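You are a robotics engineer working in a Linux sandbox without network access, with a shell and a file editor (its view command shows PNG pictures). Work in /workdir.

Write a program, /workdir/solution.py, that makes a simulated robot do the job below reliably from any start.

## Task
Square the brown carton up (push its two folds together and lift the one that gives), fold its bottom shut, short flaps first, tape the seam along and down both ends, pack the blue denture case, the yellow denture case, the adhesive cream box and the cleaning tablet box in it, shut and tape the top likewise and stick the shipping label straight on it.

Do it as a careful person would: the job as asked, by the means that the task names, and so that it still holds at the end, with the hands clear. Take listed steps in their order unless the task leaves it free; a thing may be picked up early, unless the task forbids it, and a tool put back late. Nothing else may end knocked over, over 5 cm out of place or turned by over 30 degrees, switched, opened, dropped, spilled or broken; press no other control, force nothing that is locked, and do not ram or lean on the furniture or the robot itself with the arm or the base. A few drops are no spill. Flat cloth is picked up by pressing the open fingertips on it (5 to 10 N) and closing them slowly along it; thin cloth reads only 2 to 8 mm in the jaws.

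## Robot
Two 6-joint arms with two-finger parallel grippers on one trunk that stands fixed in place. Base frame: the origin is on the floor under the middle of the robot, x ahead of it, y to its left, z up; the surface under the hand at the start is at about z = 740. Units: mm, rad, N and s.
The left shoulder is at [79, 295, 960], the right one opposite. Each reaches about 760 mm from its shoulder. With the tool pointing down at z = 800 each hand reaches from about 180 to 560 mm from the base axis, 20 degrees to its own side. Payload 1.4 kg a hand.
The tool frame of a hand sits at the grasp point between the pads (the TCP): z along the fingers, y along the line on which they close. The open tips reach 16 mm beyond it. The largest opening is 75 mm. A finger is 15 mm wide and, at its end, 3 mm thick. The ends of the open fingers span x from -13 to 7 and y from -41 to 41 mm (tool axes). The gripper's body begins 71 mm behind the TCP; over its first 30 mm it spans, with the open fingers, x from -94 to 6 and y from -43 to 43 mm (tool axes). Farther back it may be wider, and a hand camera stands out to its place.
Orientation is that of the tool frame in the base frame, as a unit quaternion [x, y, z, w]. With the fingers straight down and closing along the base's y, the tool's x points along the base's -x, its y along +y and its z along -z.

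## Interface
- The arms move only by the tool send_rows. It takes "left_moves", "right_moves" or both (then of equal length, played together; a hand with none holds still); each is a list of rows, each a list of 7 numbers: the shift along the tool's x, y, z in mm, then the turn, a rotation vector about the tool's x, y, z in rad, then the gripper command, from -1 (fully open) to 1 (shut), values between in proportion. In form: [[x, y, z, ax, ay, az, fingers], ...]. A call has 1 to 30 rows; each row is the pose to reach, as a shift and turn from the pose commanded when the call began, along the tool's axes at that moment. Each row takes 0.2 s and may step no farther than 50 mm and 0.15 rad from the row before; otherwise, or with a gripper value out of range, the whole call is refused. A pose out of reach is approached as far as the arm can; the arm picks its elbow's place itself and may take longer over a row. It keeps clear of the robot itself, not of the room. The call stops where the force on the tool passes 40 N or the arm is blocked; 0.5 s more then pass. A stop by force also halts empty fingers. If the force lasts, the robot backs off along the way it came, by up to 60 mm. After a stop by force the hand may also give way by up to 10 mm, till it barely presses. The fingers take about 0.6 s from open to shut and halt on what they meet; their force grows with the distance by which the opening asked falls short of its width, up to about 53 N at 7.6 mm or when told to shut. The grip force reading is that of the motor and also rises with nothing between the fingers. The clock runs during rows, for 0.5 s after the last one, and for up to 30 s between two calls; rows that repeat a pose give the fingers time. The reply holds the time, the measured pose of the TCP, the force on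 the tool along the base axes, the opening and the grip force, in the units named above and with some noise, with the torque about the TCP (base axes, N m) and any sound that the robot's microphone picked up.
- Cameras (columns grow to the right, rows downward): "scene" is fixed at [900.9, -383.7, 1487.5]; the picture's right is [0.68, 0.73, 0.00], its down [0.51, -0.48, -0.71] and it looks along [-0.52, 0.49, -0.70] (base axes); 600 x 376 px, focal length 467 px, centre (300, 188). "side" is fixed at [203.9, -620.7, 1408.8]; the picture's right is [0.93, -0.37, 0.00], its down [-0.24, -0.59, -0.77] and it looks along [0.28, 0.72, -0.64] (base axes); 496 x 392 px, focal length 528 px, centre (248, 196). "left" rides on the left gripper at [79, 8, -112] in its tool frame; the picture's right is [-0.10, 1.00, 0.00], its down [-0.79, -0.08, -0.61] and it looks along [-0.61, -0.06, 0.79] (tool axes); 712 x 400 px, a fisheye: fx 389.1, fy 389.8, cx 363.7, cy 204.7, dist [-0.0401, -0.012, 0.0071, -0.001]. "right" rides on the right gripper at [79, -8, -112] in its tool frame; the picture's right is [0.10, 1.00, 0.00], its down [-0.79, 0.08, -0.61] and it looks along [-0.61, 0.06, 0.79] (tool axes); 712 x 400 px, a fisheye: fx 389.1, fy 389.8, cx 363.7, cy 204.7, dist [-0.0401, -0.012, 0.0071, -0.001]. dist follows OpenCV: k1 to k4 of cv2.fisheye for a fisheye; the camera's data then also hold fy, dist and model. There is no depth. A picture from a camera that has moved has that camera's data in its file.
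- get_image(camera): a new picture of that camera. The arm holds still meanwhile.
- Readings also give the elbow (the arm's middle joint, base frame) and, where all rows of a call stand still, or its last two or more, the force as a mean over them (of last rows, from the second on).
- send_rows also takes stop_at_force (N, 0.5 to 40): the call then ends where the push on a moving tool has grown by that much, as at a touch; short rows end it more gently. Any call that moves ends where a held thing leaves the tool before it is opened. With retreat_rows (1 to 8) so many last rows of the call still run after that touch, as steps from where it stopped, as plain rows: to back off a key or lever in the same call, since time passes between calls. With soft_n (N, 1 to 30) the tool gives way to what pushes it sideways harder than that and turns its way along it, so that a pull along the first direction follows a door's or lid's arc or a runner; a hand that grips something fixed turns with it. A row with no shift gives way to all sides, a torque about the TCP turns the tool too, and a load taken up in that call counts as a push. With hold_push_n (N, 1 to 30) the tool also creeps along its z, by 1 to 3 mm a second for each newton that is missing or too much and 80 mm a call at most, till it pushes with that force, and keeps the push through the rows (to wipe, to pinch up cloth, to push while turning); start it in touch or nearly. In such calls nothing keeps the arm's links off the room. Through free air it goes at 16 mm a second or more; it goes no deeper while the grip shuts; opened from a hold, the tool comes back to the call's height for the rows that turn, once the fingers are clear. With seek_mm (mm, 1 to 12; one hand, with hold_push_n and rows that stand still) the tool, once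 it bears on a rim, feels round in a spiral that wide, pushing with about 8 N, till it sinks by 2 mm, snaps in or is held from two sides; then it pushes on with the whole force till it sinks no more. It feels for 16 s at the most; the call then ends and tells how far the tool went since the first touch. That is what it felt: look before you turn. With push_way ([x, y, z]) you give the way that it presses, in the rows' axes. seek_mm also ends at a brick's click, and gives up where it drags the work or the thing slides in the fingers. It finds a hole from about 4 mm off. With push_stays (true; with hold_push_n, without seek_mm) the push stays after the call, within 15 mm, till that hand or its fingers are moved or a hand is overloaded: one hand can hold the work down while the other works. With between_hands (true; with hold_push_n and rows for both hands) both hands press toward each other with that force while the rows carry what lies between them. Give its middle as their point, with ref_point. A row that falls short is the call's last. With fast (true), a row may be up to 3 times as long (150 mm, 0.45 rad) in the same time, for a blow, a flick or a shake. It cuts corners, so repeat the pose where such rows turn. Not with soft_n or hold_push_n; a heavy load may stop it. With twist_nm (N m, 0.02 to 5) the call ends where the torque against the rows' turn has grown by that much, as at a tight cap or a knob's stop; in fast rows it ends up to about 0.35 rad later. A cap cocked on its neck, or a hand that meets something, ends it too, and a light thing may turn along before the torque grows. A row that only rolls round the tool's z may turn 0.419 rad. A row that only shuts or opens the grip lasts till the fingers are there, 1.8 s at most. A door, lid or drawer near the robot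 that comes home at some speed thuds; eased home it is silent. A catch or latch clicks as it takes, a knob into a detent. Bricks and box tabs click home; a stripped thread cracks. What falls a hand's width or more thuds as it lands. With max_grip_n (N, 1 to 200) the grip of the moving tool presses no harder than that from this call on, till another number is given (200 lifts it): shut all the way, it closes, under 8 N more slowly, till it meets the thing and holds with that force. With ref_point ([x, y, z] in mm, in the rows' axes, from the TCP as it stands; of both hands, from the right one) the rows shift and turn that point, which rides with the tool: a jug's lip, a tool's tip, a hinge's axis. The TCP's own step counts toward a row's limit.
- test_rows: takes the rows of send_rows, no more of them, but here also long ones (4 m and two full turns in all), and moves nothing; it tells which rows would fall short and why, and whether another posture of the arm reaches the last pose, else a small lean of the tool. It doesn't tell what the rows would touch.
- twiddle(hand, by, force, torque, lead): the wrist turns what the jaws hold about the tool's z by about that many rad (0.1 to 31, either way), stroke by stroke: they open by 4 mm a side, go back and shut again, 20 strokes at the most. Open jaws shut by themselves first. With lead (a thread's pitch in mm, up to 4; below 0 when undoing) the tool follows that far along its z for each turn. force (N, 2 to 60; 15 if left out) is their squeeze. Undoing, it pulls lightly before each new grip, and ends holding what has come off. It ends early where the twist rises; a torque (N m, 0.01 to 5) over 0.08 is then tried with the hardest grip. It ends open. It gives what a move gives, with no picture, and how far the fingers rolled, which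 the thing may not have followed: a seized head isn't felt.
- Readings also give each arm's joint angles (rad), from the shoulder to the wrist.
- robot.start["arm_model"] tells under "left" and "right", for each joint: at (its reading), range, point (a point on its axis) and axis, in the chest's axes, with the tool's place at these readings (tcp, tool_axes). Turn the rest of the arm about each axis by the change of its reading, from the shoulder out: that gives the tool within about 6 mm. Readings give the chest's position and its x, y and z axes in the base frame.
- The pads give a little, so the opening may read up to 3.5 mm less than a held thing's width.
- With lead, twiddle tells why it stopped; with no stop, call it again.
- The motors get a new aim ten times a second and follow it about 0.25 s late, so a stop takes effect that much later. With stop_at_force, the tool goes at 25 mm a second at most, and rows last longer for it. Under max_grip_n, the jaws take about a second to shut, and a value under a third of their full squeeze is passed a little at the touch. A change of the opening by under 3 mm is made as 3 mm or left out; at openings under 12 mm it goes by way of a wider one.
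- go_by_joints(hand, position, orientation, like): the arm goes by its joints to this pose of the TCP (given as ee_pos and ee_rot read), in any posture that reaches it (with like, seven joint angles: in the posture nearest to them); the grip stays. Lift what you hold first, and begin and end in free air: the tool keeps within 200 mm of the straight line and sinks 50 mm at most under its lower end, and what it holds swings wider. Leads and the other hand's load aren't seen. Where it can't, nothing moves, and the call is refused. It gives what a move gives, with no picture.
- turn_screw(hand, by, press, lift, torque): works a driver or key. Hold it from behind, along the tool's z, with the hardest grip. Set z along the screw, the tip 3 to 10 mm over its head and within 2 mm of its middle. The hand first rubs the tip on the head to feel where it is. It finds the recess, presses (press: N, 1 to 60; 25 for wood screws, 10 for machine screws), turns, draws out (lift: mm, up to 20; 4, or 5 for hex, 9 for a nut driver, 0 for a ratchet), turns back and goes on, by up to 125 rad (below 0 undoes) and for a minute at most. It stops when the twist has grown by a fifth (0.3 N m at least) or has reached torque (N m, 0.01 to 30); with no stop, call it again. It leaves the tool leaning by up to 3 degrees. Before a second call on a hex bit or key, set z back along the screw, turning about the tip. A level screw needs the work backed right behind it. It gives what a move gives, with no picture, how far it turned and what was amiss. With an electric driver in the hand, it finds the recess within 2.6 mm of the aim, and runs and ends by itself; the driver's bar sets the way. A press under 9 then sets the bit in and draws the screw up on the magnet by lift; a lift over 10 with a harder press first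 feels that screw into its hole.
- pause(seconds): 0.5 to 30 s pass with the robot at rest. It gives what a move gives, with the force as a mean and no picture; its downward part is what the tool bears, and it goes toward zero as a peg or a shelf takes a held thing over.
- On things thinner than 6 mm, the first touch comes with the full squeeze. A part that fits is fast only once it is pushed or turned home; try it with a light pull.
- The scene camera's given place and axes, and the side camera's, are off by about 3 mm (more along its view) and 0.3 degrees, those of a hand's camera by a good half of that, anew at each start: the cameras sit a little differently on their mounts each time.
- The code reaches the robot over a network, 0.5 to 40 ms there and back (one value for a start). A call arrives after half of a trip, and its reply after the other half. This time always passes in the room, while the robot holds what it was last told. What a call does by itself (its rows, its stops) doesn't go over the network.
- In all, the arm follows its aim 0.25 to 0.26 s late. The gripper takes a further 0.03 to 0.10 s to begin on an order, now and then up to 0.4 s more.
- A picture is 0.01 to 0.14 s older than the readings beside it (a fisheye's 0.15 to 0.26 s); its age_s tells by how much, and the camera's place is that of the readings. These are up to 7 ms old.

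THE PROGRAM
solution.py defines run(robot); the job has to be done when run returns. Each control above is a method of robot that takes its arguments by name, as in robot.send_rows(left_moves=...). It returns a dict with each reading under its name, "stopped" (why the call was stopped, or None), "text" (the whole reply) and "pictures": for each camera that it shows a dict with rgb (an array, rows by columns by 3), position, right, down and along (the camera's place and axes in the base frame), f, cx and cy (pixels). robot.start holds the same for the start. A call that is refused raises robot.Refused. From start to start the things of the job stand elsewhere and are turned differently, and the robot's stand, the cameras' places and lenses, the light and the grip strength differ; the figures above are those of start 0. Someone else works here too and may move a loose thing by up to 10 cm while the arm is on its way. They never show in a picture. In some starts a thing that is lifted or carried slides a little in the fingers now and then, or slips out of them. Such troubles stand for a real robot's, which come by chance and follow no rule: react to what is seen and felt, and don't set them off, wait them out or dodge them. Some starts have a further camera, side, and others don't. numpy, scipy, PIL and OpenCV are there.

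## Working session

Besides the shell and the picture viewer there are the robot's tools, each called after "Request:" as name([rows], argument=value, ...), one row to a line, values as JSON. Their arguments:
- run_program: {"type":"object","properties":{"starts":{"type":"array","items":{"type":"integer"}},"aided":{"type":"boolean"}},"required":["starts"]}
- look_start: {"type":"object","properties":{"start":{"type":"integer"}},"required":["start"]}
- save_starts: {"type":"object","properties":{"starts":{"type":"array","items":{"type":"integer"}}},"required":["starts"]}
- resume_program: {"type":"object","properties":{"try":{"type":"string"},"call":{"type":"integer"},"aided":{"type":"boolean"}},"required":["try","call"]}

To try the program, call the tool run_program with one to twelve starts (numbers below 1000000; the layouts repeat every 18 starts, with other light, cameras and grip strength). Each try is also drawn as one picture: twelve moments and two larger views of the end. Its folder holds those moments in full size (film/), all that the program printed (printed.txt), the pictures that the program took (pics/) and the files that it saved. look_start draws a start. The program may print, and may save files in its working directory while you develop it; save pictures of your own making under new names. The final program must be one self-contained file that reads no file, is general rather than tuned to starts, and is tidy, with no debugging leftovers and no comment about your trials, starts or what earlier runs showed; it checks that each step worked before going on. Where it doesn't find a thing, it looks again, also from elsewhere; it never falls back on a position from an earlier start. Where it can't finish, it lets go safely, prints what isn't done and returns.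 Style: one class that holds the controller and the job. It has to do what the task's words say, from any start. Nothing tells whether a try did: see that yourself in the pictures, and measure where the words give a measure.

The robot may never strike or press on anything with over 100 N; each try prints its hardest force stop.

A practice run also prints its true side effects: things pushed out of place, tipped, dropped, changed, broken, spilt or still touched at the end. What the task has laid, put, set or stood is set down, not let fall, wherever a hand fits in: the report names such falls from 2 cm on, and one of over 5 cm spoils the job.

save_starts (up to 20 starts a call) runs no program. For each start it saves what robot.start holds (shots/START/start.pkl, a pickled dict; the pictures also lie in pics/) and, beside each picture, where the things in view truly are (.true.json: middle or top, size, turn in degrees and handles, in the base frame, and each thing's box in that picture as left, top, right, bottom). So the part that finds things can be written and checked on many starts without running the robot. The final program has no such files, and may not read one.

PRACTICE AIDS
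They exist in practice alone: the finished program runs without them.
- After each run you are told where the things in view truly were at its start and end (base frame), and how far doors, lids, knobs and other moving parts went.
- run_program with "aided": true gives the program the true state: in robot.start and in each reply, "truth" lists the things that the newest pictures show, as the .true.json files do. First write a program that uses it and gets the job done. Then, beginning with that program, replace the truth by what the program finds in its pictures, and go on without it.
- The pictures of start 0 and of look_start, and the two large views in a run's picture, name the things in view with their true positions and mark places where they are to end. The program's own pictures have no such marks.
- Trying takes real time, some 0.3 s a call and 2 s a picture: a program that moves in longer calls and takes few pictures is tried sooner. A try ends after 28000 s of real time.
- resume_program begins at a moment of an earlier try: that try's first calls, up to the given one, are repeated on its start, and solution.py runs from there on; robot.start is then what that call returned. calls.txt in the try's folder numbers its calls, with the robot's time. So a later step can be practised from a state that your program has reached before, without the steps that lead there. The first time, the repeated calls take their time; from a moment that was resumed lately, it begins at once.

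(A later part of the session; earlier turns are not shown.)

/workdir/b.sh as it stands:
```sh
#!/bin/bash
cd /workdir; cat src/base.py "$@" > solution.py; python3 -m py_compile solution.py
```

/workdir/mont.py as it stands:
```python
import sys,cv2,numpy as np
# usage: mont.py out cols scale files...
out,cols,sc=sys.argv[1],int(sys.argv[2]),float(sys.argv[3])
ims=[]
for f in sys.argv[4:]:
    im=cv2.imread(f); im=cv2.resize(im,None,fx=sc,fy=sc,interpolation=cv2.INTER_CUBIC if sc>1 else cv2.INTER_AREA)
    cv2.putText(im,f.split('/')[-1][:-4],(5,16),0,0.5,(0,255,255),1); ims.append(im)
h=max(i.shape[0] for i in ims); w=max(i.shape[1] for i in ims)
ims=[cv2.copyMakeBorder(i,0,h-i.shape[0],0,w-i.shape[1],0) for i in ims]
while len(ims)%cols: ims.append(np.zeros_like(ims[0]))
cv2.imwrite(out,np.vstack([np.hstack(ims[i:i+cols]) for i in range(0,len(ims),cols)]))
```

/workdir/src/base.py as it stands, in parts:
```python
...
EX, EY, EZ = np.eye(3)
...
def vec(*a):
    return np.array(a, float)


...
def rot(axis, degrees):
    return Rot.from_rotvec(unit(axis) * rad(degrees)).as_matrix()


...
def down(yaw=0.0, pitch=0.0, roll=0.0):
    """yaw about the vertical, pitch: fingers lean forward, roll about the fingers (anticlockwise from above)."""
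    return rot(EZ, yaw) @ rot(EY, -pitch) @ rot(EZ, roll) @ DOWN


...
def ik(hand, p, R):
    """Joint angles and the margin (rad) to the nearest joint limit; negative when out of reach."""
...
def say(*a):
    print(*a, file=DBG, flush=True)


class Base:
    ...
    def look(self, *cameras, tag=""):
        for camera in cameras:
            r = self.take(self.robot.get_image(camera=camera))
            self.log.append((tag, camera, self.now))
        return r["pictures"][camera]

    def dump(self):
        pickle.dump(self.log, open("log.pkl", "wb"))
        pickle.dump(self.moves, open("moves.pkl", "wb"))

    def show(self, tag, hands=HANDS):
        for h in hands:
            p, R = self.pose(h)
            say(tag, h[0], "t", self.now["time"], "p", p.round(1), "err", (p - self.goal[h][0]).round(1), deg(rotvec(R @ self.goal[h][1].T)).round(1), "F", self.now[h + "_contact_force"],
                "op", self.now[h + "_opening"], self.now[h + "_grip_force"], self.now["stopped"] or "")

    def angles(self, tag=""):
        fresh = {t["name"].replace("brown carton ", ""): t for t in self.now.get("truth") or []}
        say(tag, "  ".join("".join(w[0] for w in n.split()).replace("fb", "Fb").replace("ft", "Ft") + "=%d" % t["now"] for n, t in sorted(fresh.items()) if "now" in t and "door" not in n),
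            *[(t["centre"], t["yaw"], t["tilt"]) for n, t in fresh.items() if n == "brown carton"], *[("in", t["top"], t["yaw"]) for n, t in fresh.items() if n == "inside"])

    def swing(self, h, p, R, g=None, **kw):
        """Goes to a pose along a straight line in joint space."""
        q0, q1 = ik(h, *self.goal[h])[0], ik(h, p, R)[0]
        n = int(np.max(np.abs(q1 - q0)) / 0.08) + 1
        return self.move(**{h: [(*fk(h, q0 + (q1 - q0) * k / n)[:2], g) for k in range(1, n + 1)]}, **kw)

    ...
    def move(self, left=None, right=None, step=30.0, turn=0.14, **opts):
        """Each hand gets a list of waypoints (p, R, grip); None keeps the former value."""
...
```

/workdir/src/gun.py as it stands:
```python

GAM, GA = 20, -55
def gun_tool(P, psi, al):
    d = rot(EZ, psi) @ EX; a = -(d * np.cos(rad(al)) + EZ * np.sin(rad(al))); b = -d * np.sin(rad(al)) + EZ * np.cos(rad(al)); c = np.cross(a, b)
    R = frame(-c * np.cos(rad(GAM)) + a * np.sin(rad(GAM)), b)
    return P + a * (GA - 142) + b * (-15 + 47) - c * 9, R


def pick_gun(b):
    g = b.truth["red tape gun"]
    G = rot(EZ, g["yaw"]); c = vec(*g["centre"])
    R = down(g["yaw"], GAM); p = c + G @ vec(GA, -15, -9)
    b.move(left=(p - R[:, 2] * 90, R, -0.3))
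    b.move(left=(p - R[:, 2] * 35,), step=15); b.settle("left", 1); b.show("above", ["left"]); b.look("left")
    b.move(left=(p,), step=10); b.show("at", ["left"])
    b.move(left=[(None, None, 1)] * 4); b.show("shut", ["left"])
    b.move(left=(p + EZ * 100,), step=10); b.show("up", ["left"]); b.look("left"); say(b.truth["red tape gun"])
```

View /workdir/v/a.png

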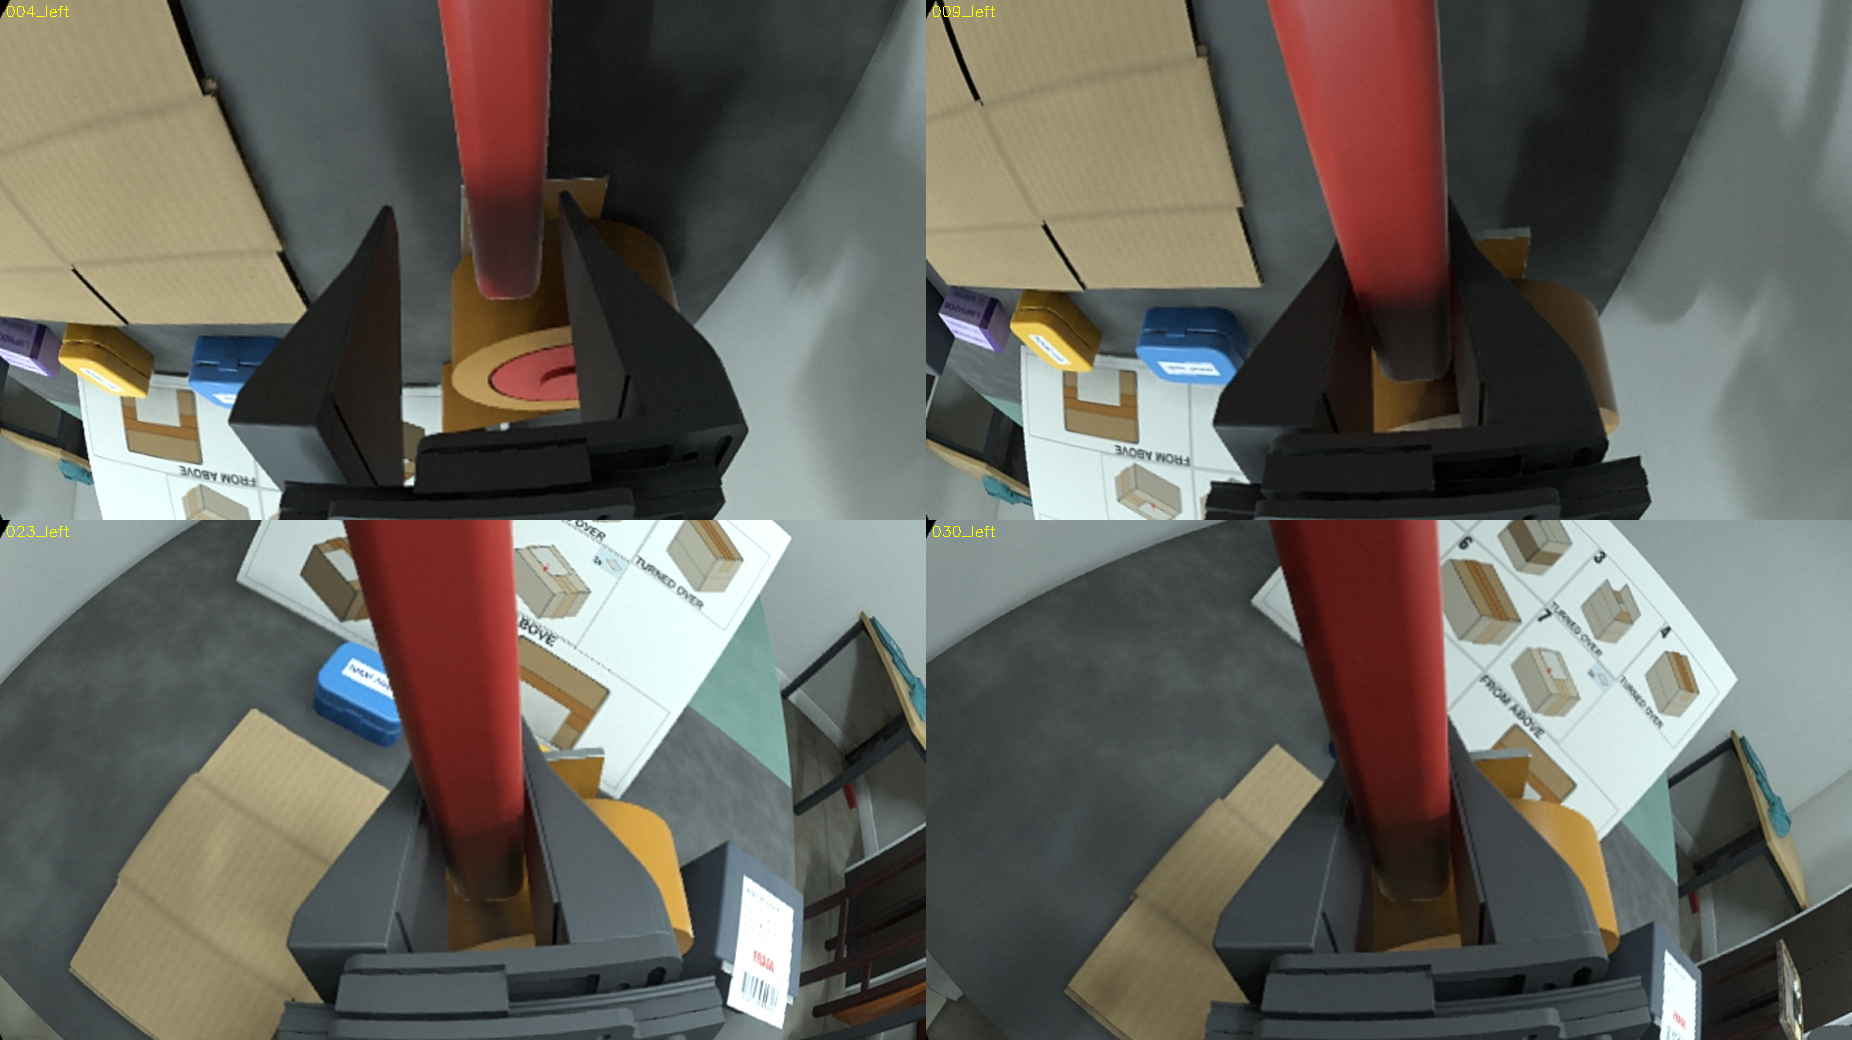

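```bash
cd /workdir && ls runs/005_start5/pics runs/007_start15/pics runs/004_start5/pics | grep png | tr '\n' ' '; cat t_gun.py; cat e5.py e4.py
```

```text
000_left.png 000_right.png 000_scene.png 000_side.png 003_right.png 006_right.png 009_right.png 015_left.png 016_right.png 017_side.png 028_left.png 029_right.png 030_side.png 000_left.png 000_right.png 000_scene.png 000_side.png 006_right.png 009_right.png 013_right.png 016_right.png 020_right.png 023_right.png 000_left.png 000_right.png 000_scene.png 000_side.png 004_left.png 008_left.png 011_left.png 015_left.png 018_left.png 022_left.png import sys; sys.path.insert(0,'src')
from base import *
log=pickle.load(open('runs/007_start15/log.pkl','rb'))
G=rot(EZ,4); c=vec(355,354,0); ims=[]
for i,z,(a0,a1,b0,b1,k) in((3,794,(-160,170,-75,75,.25)),(2,794,(-160,170,-75,75,.25)),(5,785,(-160,170,-75,75,.25))):
    pic=truepic(log[i][2],'left')
    A,B=np.meshgrid(np.arange(a0,a1,k),np.arange(b1,b0,-k))
    px=project(pic,c+A[...,None]*G[:,0]+B[...,None]*G[:,1]+EZ*z).astype(np.float32); im=cv2.remap(pic['rgb'][...,::-1],px[...,0],px[...,1],cv2.INTER_CUBIC)
    im=(255*(im/255.)**0.6).astype(np.uint8)
    for a in range(-150,171,25):
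        j=np.argmin(abs(A[0]-a)); im[::5,j]=(0,255,0); cv2.putText(im,str(a),(j,12),0,.4,(0,255,0))
    for b in range(-75,76,25):
        j=np.argmin(abs(B[:,0]-b)); im[j,::5]=(0,255,0); cv2.putText(im,str(b),(0,j),0,.4,(0,255,0))
    ims.append(im)
cv2.imwrite('v/a.png',np.vstack([ims[0],ims[1][130:],ims[2][280:]]))

def run(robot):
    b = Base(robot)
    g = b.truth["red tape gun"]
    G = rot(EZ, g["yaw"]); c = vec(*g["centre"])
    b.move(right=(vec(280, -420, 1000), down(0), -1))
    for d, R in ((vec(170, -40, 70), down(0, 10, 0)), (vec(190, -60, 60), rot(EX, 20) @ down(0, 10, 60)), (vec(130, -50, 70), down(0, 0, 90)), (vec(10, -40, 130), down(0, -15, 0)), (vec(-60, -40, 90), down(0, -10, 0)), (vec(-60, -60, 50), rot(EX, 30) @ down(0, 0, 90))):
        b.move(left=(c + G @ d, R, -1)); b.move(left=(None,))
        b.show("g", ["left"]); b.look("left")
    b.dump()

def run(robot):
    b = Base(robot)
    ax = vec(400, 260, 960)
    def L(roll, g):
        R = down(0, 0, roll)
        return (ax + R @ vec(44, 0, 0), R, g)
    R = rot(EZ, -15) @ frame(EY, -EZ)
    cam = vec(400, -170, 1060)
    for Rr in (rot(EZ, -15) @ frame(EY, -EZ), rot(EZ, 15) @ frame(EY, EZ)):
        say(deg(ik("right", cam - Rr @ vec(79, 0, -112), Rr)[0]))
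    Rr = rot(EZ, -22) @ frame(EY, -EZ)
    b.move(left=L(0, -1), right=(vec(400, -200, 1000), down(30, 30), -1))
    r = robot.go_by_joints(hand="right", position=list(cam - Rr @ vec(79, 0, -112)), orientation=list(Rot.from_matrix(Rr).as_quat()))
    b.take(r); b.cmd["right"], b.goal["right"] = b.read("right"), b.pose("right")
    for roll in (0, 90, -90):
        for g in (-1, 1):
            b.move(left=L(roll, g)); b.move(left=[(None,)] * 3); b.show(roll); b.look("right")
    b.dump()
```

```bash
cd /workdir && python3 mont.py v/a.png 2 1.35 runs/007_start15/pics/004_left.png runs/007_start15/pics/008_left.png runs/007_start15/pics/011_left.png runs/007_start15/pics/015_left.png runs/007_start15/pics/018_left.png runs/007_start15/pics/022_left.png
```

```text
(no output)
```

View /workdir/v/a.png

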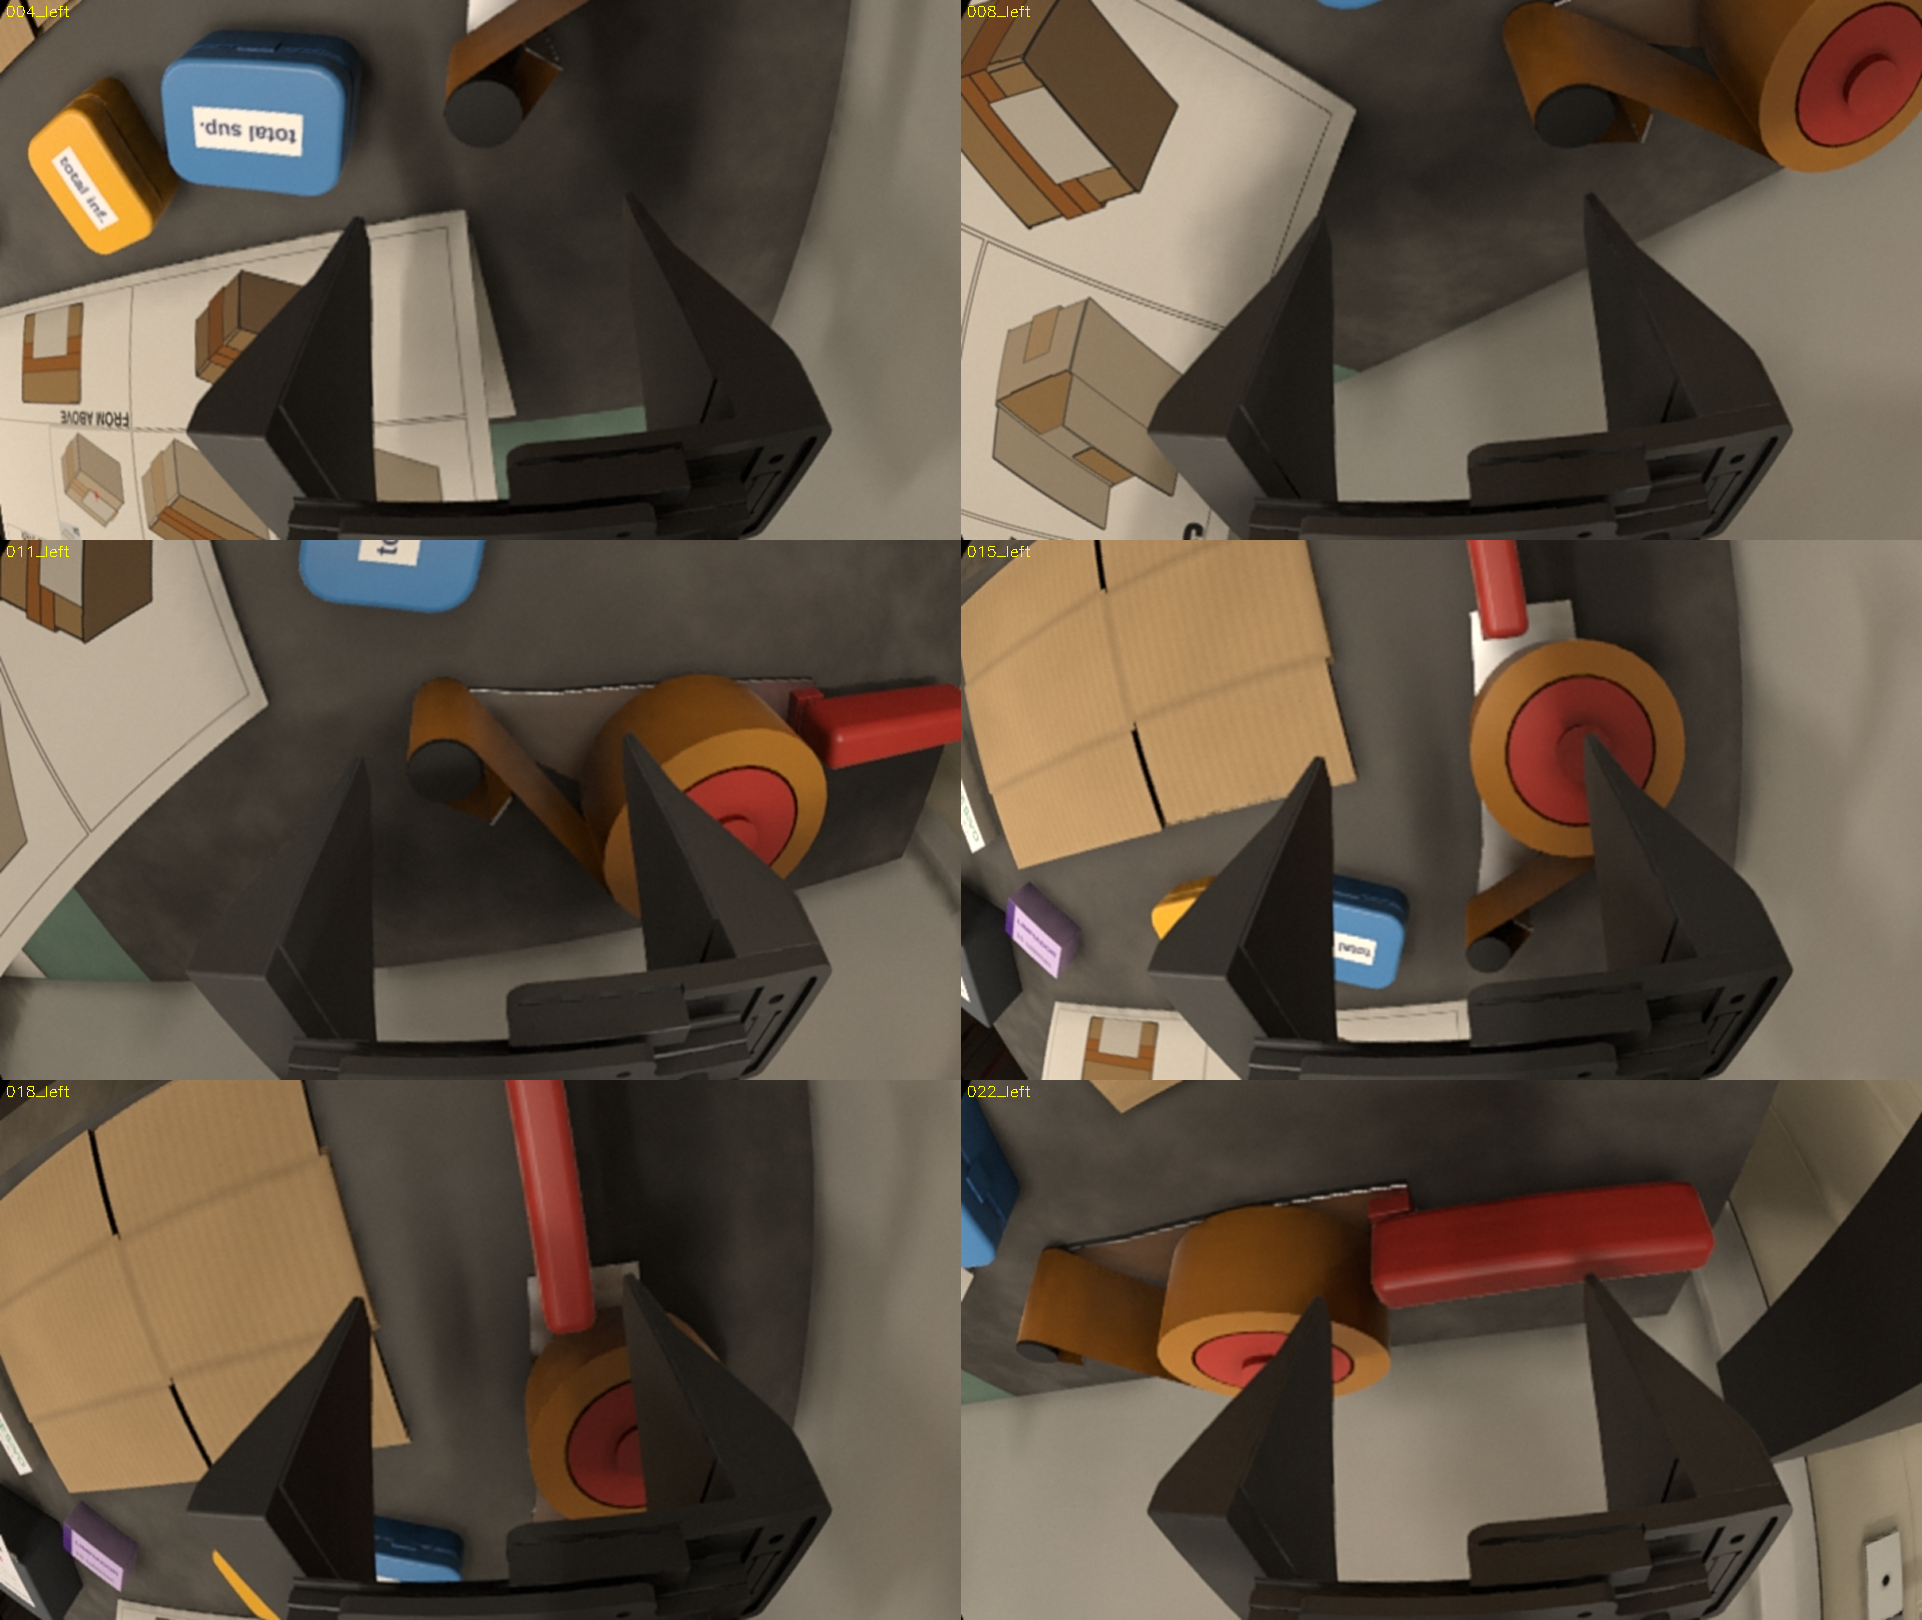

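```bash
cd /workdir && cut -c1-260 runs/008_start5/dbg.txt | head -40; cat runs/008_start5/calls.txt | head -40; cat t_reach.py
```

```text
above l t 3.8 p [354.1 370.5 793.5] err [0.3 1.4 2.8] [ 0.5 -0.3  0.3] F [-0.4, -0.3, 1.0] op 49.0 0.0 
at l t 5.1 p [361.4 371.9 761.3] err [-4.6  0.3  1.3] [0.3 0.3 0.1] F [-2.1, -2.1, 1.6] op 49.0 0.1 
shut l t 6.7 p [362.4 373.1 761. ] err [-3.6  1.5  1. ] [0.4 0.3 0.4] F [-2.9, 0.5, 1.8] op 21.9 50.2 
up l t 9.2 p [344.3 367.9 843.2] err [-21.7  -3.7 -16.8] [-1.2  5.2  0.5] F [0.2, -0.2, -5.8] op 21.9 50.1 
{'name': 'red tape gun', 'centre': [401.0, 384.0, 846.0], 'size': [307.0, 125.0, 58.0], 'yaw': 10.0, 'tilt': 4, 'foot_top_z': [804.0, 888.0], 'handles': [[313.0, 350.0, 853.0]]}
{'name': 'red tape gun', 'centre': [401.0, 384.0, 846.0], 'size': [307.0, 125.0, 58.0], 'yaw': 10.0, 'tilt': 4, 'foot_top_z': [804.0, 888.0], 'handles': [[313.0, 350.0, 853.0]]}
over l t 16.1 p [ 401.2  125.  1002. ] err [ -1.2  -0.8 -18.6] [ 2.6  5.5 -1.7] F [-0.8, -0.5, -1.8] op 21.9 50.5 
{'name': 'red tape gun', 'centre': [413.0, 83.0, 949.0], 'size': [307.0, 125.0, 58.0], 'yaw': -74.0, 'tilt': 85, 'foot_top_z': [781.0, 1116.0], 'handles': [[394.0, 135.0, 1026.0]]}
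TEXT right hand out of reach, approached as far as the arm can: row 15 (row 15: the arm would meet the other arm; short by 31.0 mm and 0.07 rad)
STOPPED None
TEXT right hand out of reach, approached as far as the arm can: row 6 (row 6: the arm would meet the other arm; short by 15.0 mm and 0.0 rad)
STOPPED None
hold l t 21.4 p [ 401.5  124.3 1002.5] err [ -0.9  -1.5 -18.1] [ 2.7  5.1 -2. ] F [0.0, 0.4, -2.7] op 21.9 49.6 
hold r t 21.4 p [342.5 -28.4 797.7] err [0. 0. 0.] [0. 0. 0.] F [0.3, -0.5, 1.9] op 0.0 34.8 
30 l t 22.9 p [401.7 123.7 966.6] err [ -0.7  -2.1 -14. ] [ 2.2  4.4 -1.9] F [-0.2, -1.5, 0.0] op 21.9 50.2 
TEXT left hand out of reach, approached as far as the arm can: row 2 (row 2: the arm would meet the other arm; short by 10.0 mm and 0.0 rad)
STOPPED None
10 l t 23.8 p [402.  123.9 965.2] err [0. 0. 0.] [0. 0. 0.] F [-0.1, -0.4, -2.1] op 21.9 50.1 
TEXT left hand out of reach, approached as far as the arm can: row 1 (row 1: the arm would meet the other arm; short by 6.0 mm and 0.035 rad)
STOPPED None
-5 l t 24.5 p [402.  123.9 965.3] err [0. 0. 0.] [0. 0. 0.] F [-0.7, -0.7, -0.9] op 21.9 50.3 
TEXT left hand out of reach, approached as far as the arm can: row 1 (row 1: the arm would meet the other arm; short by 7.0 mm and 0.017 rad)
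STOPPED None
-20 l t 25.2 p [402.  123.9 965.3] err [0. 0. 0.] [0. 0. 0.] F [0.3, 0.2, -0.1] op 21.9 50.0 
40 l t 27.2 p [385.6 154.  947.5] err [ 3.2 -6.5 16.9] [-5.8 -5.7  1.5] F [-0.3, -2.1, 2.7] op 21.9 50.4 
 bbf=0  btf=0  bw=178  lbf=0  ltf=0  lw=2  rbf=0  rtf=0  rw=2 ('in', [348.0, 175.0, 817.0], -86.0)
80 l t 28.9 p [365.9 187.6 945.4] err [ 3.5 -7.5 14.8] [-7.1 -7.1  2.1] F [-0.3, -2.9, 0.9] op 21.9 49.8 
 bbf=0  btf=0  bw=178  Fbf=0  lbf=0  lw=2  rbf=0  rtf=0  rw=2 ('in', [348.0, 178.0, 813.0], -86.0)
120 l t 30.4 p [344.3 222.6 943.9] err [ 1.9 -7.2 13.3] [-7.6 -7.7  2.8] F [0.4, -2.6, -0.2] op 21.9 49.7 
 bbf=0  btf=0  bw=178  Fbf=0  lbf=0  lw=2  rbf=0  rtf=0  rw=2 ('in', [348.0, 178.0, 813.0], -86.0)
120 l t 32.6 p [325.7 246.3 979. ] err [ -6.7  -0.7 -11.6] [2.1 0.3 0.5] F [0.3, -1.9, -6.3] op 21.9 50.2 
 bbf=0  btf=0  bw=178  Fbf=0  lbf=0  lw=2  rbf=0  rtf=0  rw=2 ('in', [348.0, 178.0, 813.0], -86.0)
[{'name': 'blue denture case', 'centre': [568.0, 219.0, 758.0], 'size': [78.0, 58.0, 36.0], 'yaw': -82.0, 'tilt': 0, 'foot_top_z': [740.0, 776.0]}, {'name': 'brown carton inside', 'top': [348.0, 178.0, 813.0], 'size': [178.0, 128.0], 'yaw': -86.0}, {'name': 'y
1 1.8 s send_rows
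2 3.1 s send_rows
3 3.8 s send_rows
4 3.8 s get_image
5 5.1 s send_rows
6 6.7 s send_rows
7 9.2 s send_rows
8 9.2 s get_image
9 9.2 s get_image
10 11.4 s send_rows
11 16.1 s send_rows
12 16.1 s get_image
13 16.1 s get_image
14 19.7 s send_rows
15 21.4 s send_rows
16 22.9 s send_rows
17 23.8 s send_rows
18 24.5 s send_rows
19 25.2 s send_rows
20 25.3 s get_image
21 25.3 s get_image
22 25.3 s get_image
23 27.2 s send_rows
24 28.9 s send_rows
25 30.4 s send_rows
26 30.4 s get_image
27 30.4 s get_image
28 30.4 s get_image
29 32.6 s send_rows
30 32.6 s get_image
31 32.6 s get_image
32 32.6 s get_image
import sys; sys.path.insert(0,'src')
from base import *
def tool(P,psi,al,gam,rev=False,ga=-70):
    d=rot(EZ,psi)@EX; a=-(d*np.cos(rad(al))+EZ*np.sin(rad(al))); b=-d*np.sin(rad(al))+EZ*np.cos(rad(al)); c=np.cross(a,b)
    R=frame(-c*np.cos(rad(gam))+a*np.sin(rad(gam)),-b if rev else b)
    return P+a*(ga-142)+b*(-15+47),R
if __name__=='__main__':
  for P in (vec(400,130,850),vec(400,130,920)):
    print(P)
    for gam in (-20,0,20,40):
      out=[]
      for psi in range(-180,180,30):
        ok=[al for al in range(0,145,5) if ik('left',*tool(P,psi,al,gam))[1]>0.03]
        if ok: out.append(f'{psi}:{ok[0]}-{ok[-1]}'+('' if len(ok)==(ok[-1]-ok[0])//5+1 else '*'))
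      print(' gam',gam,*out)
```

View /workdir/runs/008_start5/film.png

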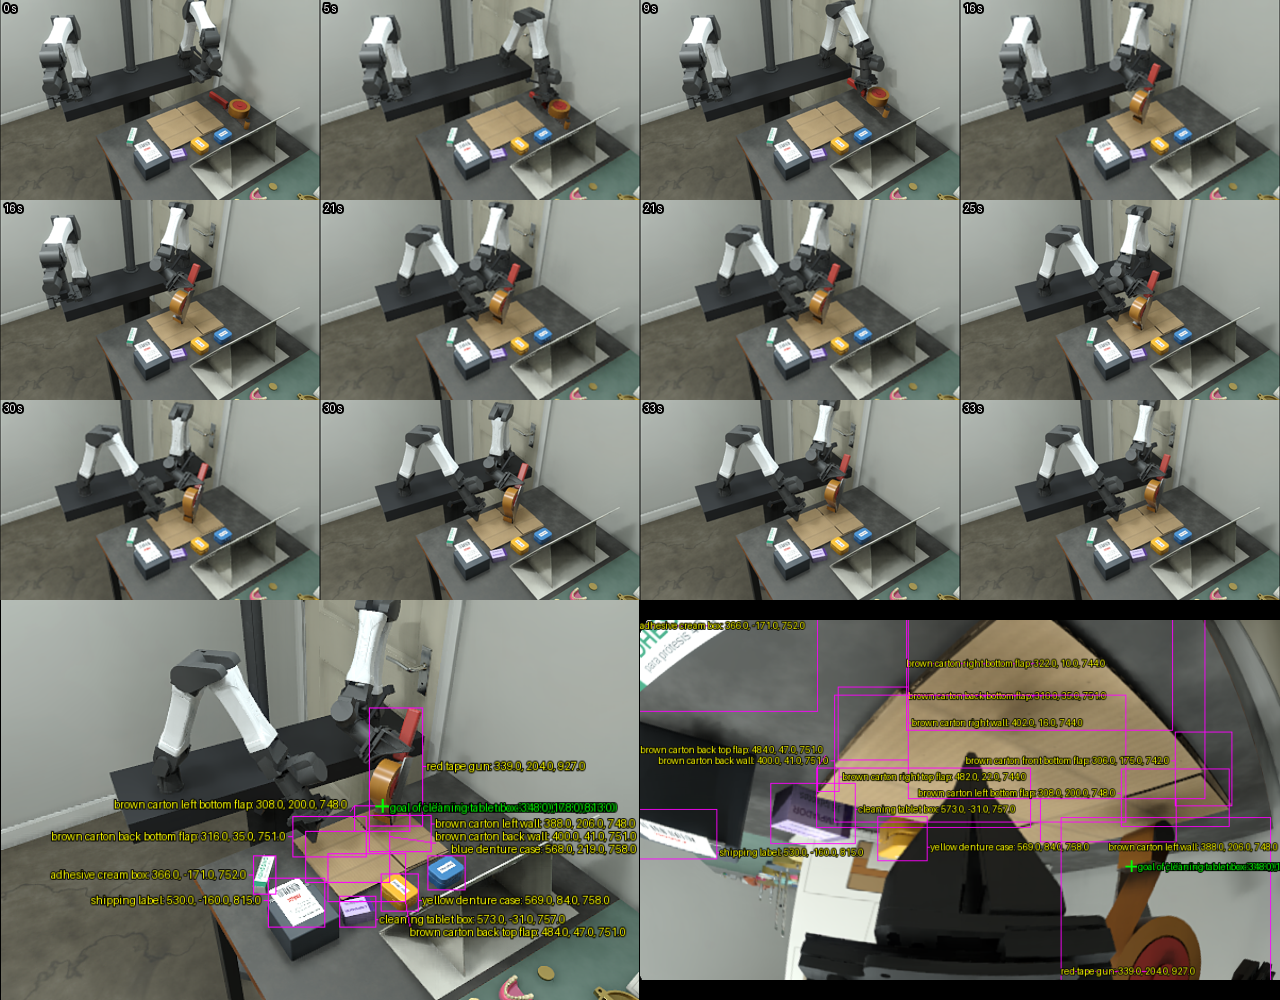

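```bash
cd /workdir && cat > e7.py <<'EOF'

def run(robot):
    b = Base(robot)
    pick_gun(b)
    b.move(right=(vec(430, -110, 860), down(35, 40, 35), -1))
    b.move(left=(vec(350, 300, 1000), down(-30, 20)), step=20)
    psi = 120; d = rot(EZ, psi) @ EX
    P = vec(420, 120, 752 + 12)
    for al in (90, 60, 110):
        b.swing("left", *gun_tool(P + EZ * 70, psi, al)); b.show("over %d" % al, ["left"])
        for z in (10, -20, -50):
            b.move(left=gun_tool(P + EZ * z, psi, al), step=8); b.show(z, ["left"]); b.angles()
        b.look("right"); say(b.truth["red tape gun"])
        for s in (30, 60):
            b.move(left=gun_tool(P - EZ * 50 + d * s, psi, al), step=8); b.show(s, ["left"]); b.angles()
        b.look("right", "scene")
        b.move(left=gun_tool(P + EZ * 50 + d * 70, psi, al), step=8); b.show("lift", ["left"]); b.angles()
        b.look("right", "scene")
    b.dump()
EOF
./b.sh src/gun.py e7.py; python3 -c "
import sys; sys.path.insert(0,'src')
from base import *
print(ik('right',vec(430, -110, 860), down(35, 40, 35)))"
```

```text
(array([ 0.52,  0.24,  2.2 ,  0.  ,  1.51, -0.68]), np.float64(0.8532423923606811))
```

Request:
run_program(starts=[5], aided=true)

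```text
start 5: the program ran to its end; ended at 49 s after 46 calls; force stops 0; side effects: pk gun is still touched; picture: runs/009_start5/film.png
truly, at the start (base frame, mm): blue denture case middle [568.0, 219.0, 758.0], turned -82.0 degrees; brown carton inside top [348.0, 178.0, 813.0], turned -86.0 degrees; yellow denture case middle [569.0, 84.0, 758.0], turned 11.0 degrees; adhesive cream box middle [366.0, -171.0, 752.0], turned 144.0 degrees; cleaning tablet box middle [573.0, -31.0, 757.0], turned -102.0 degrees; shipping label middle [530.0, -160.0, 815.0], turned -86.0 degrees; brown carton left bottom flap middle [308.0, 200.0, 748.0], turned to 0.0 degrees (shut 90.0, open 0.0); brown carton left wall middle [388.0, 206.0, 748.0], turned to 2.0 degrees (shut 90.0, open 0.0); brown carton front bottom flap middle [306.0, 175.0, 742.0], turned to 0.0 degrees (shut 90.0, open 0.0); brown carton left top flap middle [468.0, 211.0, 748.0], turned to 0.0 degrees (shut 90.0, open 0.0); brown carton front top flap middle [474.0, 187.0, 742.0], turned to 0.0 degrees (shut 90.0, open 0.0); brown carton back bottom flap middle [316.0, 35.0, 751.0], turned to 0.0 degrees (shut 90.0, open 0.0); brown carton back wall middle [400.0, 41.0, 751.0], turned to 178.0 degrees (shut 90.0, open 0.0); red tape gun middle [418.0, 395.0, 769.0], turned 9.0 degrees; brown carton right bottom flap middle [322.0, 10.0, 744.0], turned to -0.0 degrees (shut 90.0, open 0.0); brown carton right wall middle [402.0, 16.0, 744.0], turned to 2.0 degrees (shut 90.0, open 0.0)
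truly, at the end (base frame, mm): brown carton middle [390.0, 181.0, 742.0], turned -86.0 degrees; blue denture case middle [568.0, 219.0, 758.0], turned -82.0 degrees; brown carton inside top [348.0, 178.0, 813.0], turned -86.0 degrees; yellow denture case middle [569.0, 84.0, 758.0], turned 11.0 degrees; adhesive cream box middle [366.0, -171.0, 752.0], turned 144.0 degrees; cleaning tablet box middle [573.0, -31.0, 757.0], turned -102.0 degrees; shipping label middle [530.0, -160.0, 815.0], turned -86.0 degrees; red tape gun middle [433.0, 92.0, 903.0], turned 139.0 degrees; label feeder middle [556.0, -158.0, 777.0], turned -86.0 degrees; brown carton right wall middle [402.0, 16.0, 744.0], turned to 2.0 degrees (shut 90.0, open 0.0); brown carton right top flap middle [482.0, 22.0, 744.0], turned to 0.1 degrees (shut 90.0, open 0.0); brown carton back wall middle [400.0, 41.0, 751.0], turned to 178.0 degrees (shut 90.0, open 0.0); brown carton right bottom flap middle [322.0, 10.0, 744.0], turned to -0.0 degrees (shut 90.0, open 0.0); brown carton back top flap middle [484.0, 47.0, 750.0], turned to 0.4 degrees (shut 90.0, open 0.0); brown carton back bottom flap middle [316.0, 35.0, 751.0], turned to 0.0 degrees (shut 90.0, open 0.0); brown carton front top flap middle [474.0, 187.0, 742.0], turned to 0.0 degrees (shut 90.0, open 0.0)
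truly, parts that move: brown carton left bottom flap turns from 90 (shut) to 0 (open) degrees: 0 at the start, 0 to 0 on the way, 0 at the end; brown carton left wall turns from 90 (shut) to 0 (open) degrees: 2 at the start, 2 to 2 on the way, 2 at the end; brown carton front bottom flap turns from 90 (shut) to 0 (open) degrees: 0 at the start, 0 to 0 on the way, 0 at the end; brown carton left top flap turns from 90 (shut) to 0 (open) degrees: 0 at the start, 0 to 0 on the way, 0 at the end; brown carton front top flap turns from 90 (shut) to 0 (open) degrees: 0 at the start, 0 to 0 on the way, 0 at the end; brown carton back bottom flap turns from 90 (shut) to 0 (open) degrees: 0 at the start, 0 to 0 on the way, 0 at the end; brown carton back wall turns from 90 (shut) to 0 (open) degrees: 178 at the start, 178 to 178 on the way, 178 at the end; brown carton right bottom flap turns from 90 (shut) to 0 (open) degrees: -0 at the start, -0 to -0 on the way, -0 at the end
```

```bash
cd /workdir && cut -c1-200 runs/009_start5/dbg.txt | grep -v "^ bbf" | tail -28; python3 mont.py v/a.png 3 0.9 $(ls runs/009_start5/pics/*right.png | tail -9)
```

```text
 bw=178  Ftf=0  lbf=0  ltf=0  lw=2  rtf=0  rw=2 ([390.0, 181.0, 745.0], -86.0, 2) ('in', [348.0, 175.0, 817.0], -86.0)
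{'name': 'red tape gun', 'centre': [428.0, 115.0, 885.0], 'size': [307.0, 125.0, 58.0], 'yaw': -66.0, 'tilt': 86, 'foot_top_z': [744.0, 1025.0], 'handles': [[392.0, 194.0, 924.0]]}
30 l t 35.4 p [390.3 187.8 899.5] err [ 12.9 -24.   -1.1] [-22.9  -9.8  -0.1] F [1.3, -2.6, 5.7] op 22.0 49.5 
 Fbf=0  Ftf=0  lbf=0  ltf=0  lw=2  rtf=0  rw=2 ([390.0, 181.0, 745.0], -86.0, 2) ('in', [348.0, 175.0, 817.0], -86.0)
60 l t 36.8 p [376.7 214.9 899.7] err [ 14.3 -22.8  -0.9] [-23.  -10.   -0.8] F [-0.2, -1.1, 9.7] op 22.0 49.7 
 Fbf=0  Ftf=0  lbf=0  ltf=0  lw=2  rtf=0  rw=2 ([390.0, 181.0, 745.0], -86.0, 2) ('in', [348.0, 175.0, 817.0], -86.0)
lift l t 40.0 p [361.6 249.7 955.6] err [  4.2   3.3 -45. ] [-5.1  4.1 -1.1] F [0.5, -0.4, -3.8] op 21.9 49.7 
 btf=0  bw=178  lbf=0  lw=2  rbf=0  rtf=0  rw=2 ([390.0, 181.0, 742.0], -86.0, 0) ('in', [348.0, 178.0, 813.0], -86.0)
TEXT left hand out of reach, approached as far as the arm can: row 16 (row 16: the arm would meet the other arm; short by 12.0 mm and 0.052 rad)
STOPPED None
over 110 l t 43.8 p [460.5  86.2 955.3] err [0. 0. 0.] [0. 0. 0.] F [-2.1, 4.3, -3.6] op 21.9 49.9 
TEXT left hand out of reach, approached as far as the arm can: row 1 (row 1: the arm would meet the other arm; short by 6.0 mm and 0.035 rad)
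STOPPED None
10 l t 44.5 p [460.1  85.5 955.4] err [0. 0. 0.] [0. 0. 0.] F [-0.9, 2.5, -2.6] op 21.9 50.5 
TEXT left hand out of reach, approached as far as the arm can: row 1 (row 1: the arm would meet the other arm; short by 7.0 mm and 0.035 rad)
STOPPED None
-20 l t 45.2 p [460.1  85.5 955.4] err [0. 0. 0.] [0. 0. 0.] F [-1.2, 3.4, -2.6] op 21.9 50.2 
TEXT left hand out of reach, approached as far as the arm can: row 1 (row 1: the arm would meet the other arm; short by 8.0 mm and 0.017 rad)
STOPPED None
-50 l t 45.9 p [460.1  85.5 955.4] err [0. 0. 0.] [0. 0. 0.] F [-1.2, 3.4, -4.1] op 21.9 50.1 
{'name': 'red tape gun', 'centre': [443.0, 71.0, 892.0], 'size': [307.0, 125.0, 58.0], 'yaw': 174.0, 'tilt': 73, 'foot_top_z': [728.0, 1057.0], 'handles': [[467.0, 83.0, 983.0]]}
TEXT left hand out of reach, approached as far as the arm can: row 2 (row 2: the arm would meet the other arm; short by 9.0 mm and 0.035 rad)
STOPPED None
30 l t 46.9 p [460.8  83.3 954.9] err [0. 0. 0.] [0. 0. 0.] F [-1.7, 5.1, -1.5] op 21.9 49.7 
TEXT left hand out of reach, approached as far as the arm can: row 1 (row 1: the arm would meet the other arm; short by 8.0 mm and 0.017 rad)
STOPPED None
60 l t 47.6 p [460.8  83.4 954.9] err [0. 0. 0.] [0. 0. 0.] F [-0.9, 4.5, -2.2] op 21.9 49.7 
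lift l t 49.4 p [444.2  95.8 969.4] err [  2.7  -4.9 -18.8] [-0.6  1.   0.5] F [1.3, -2.9, -5.4] op 21.9 49.7 
```

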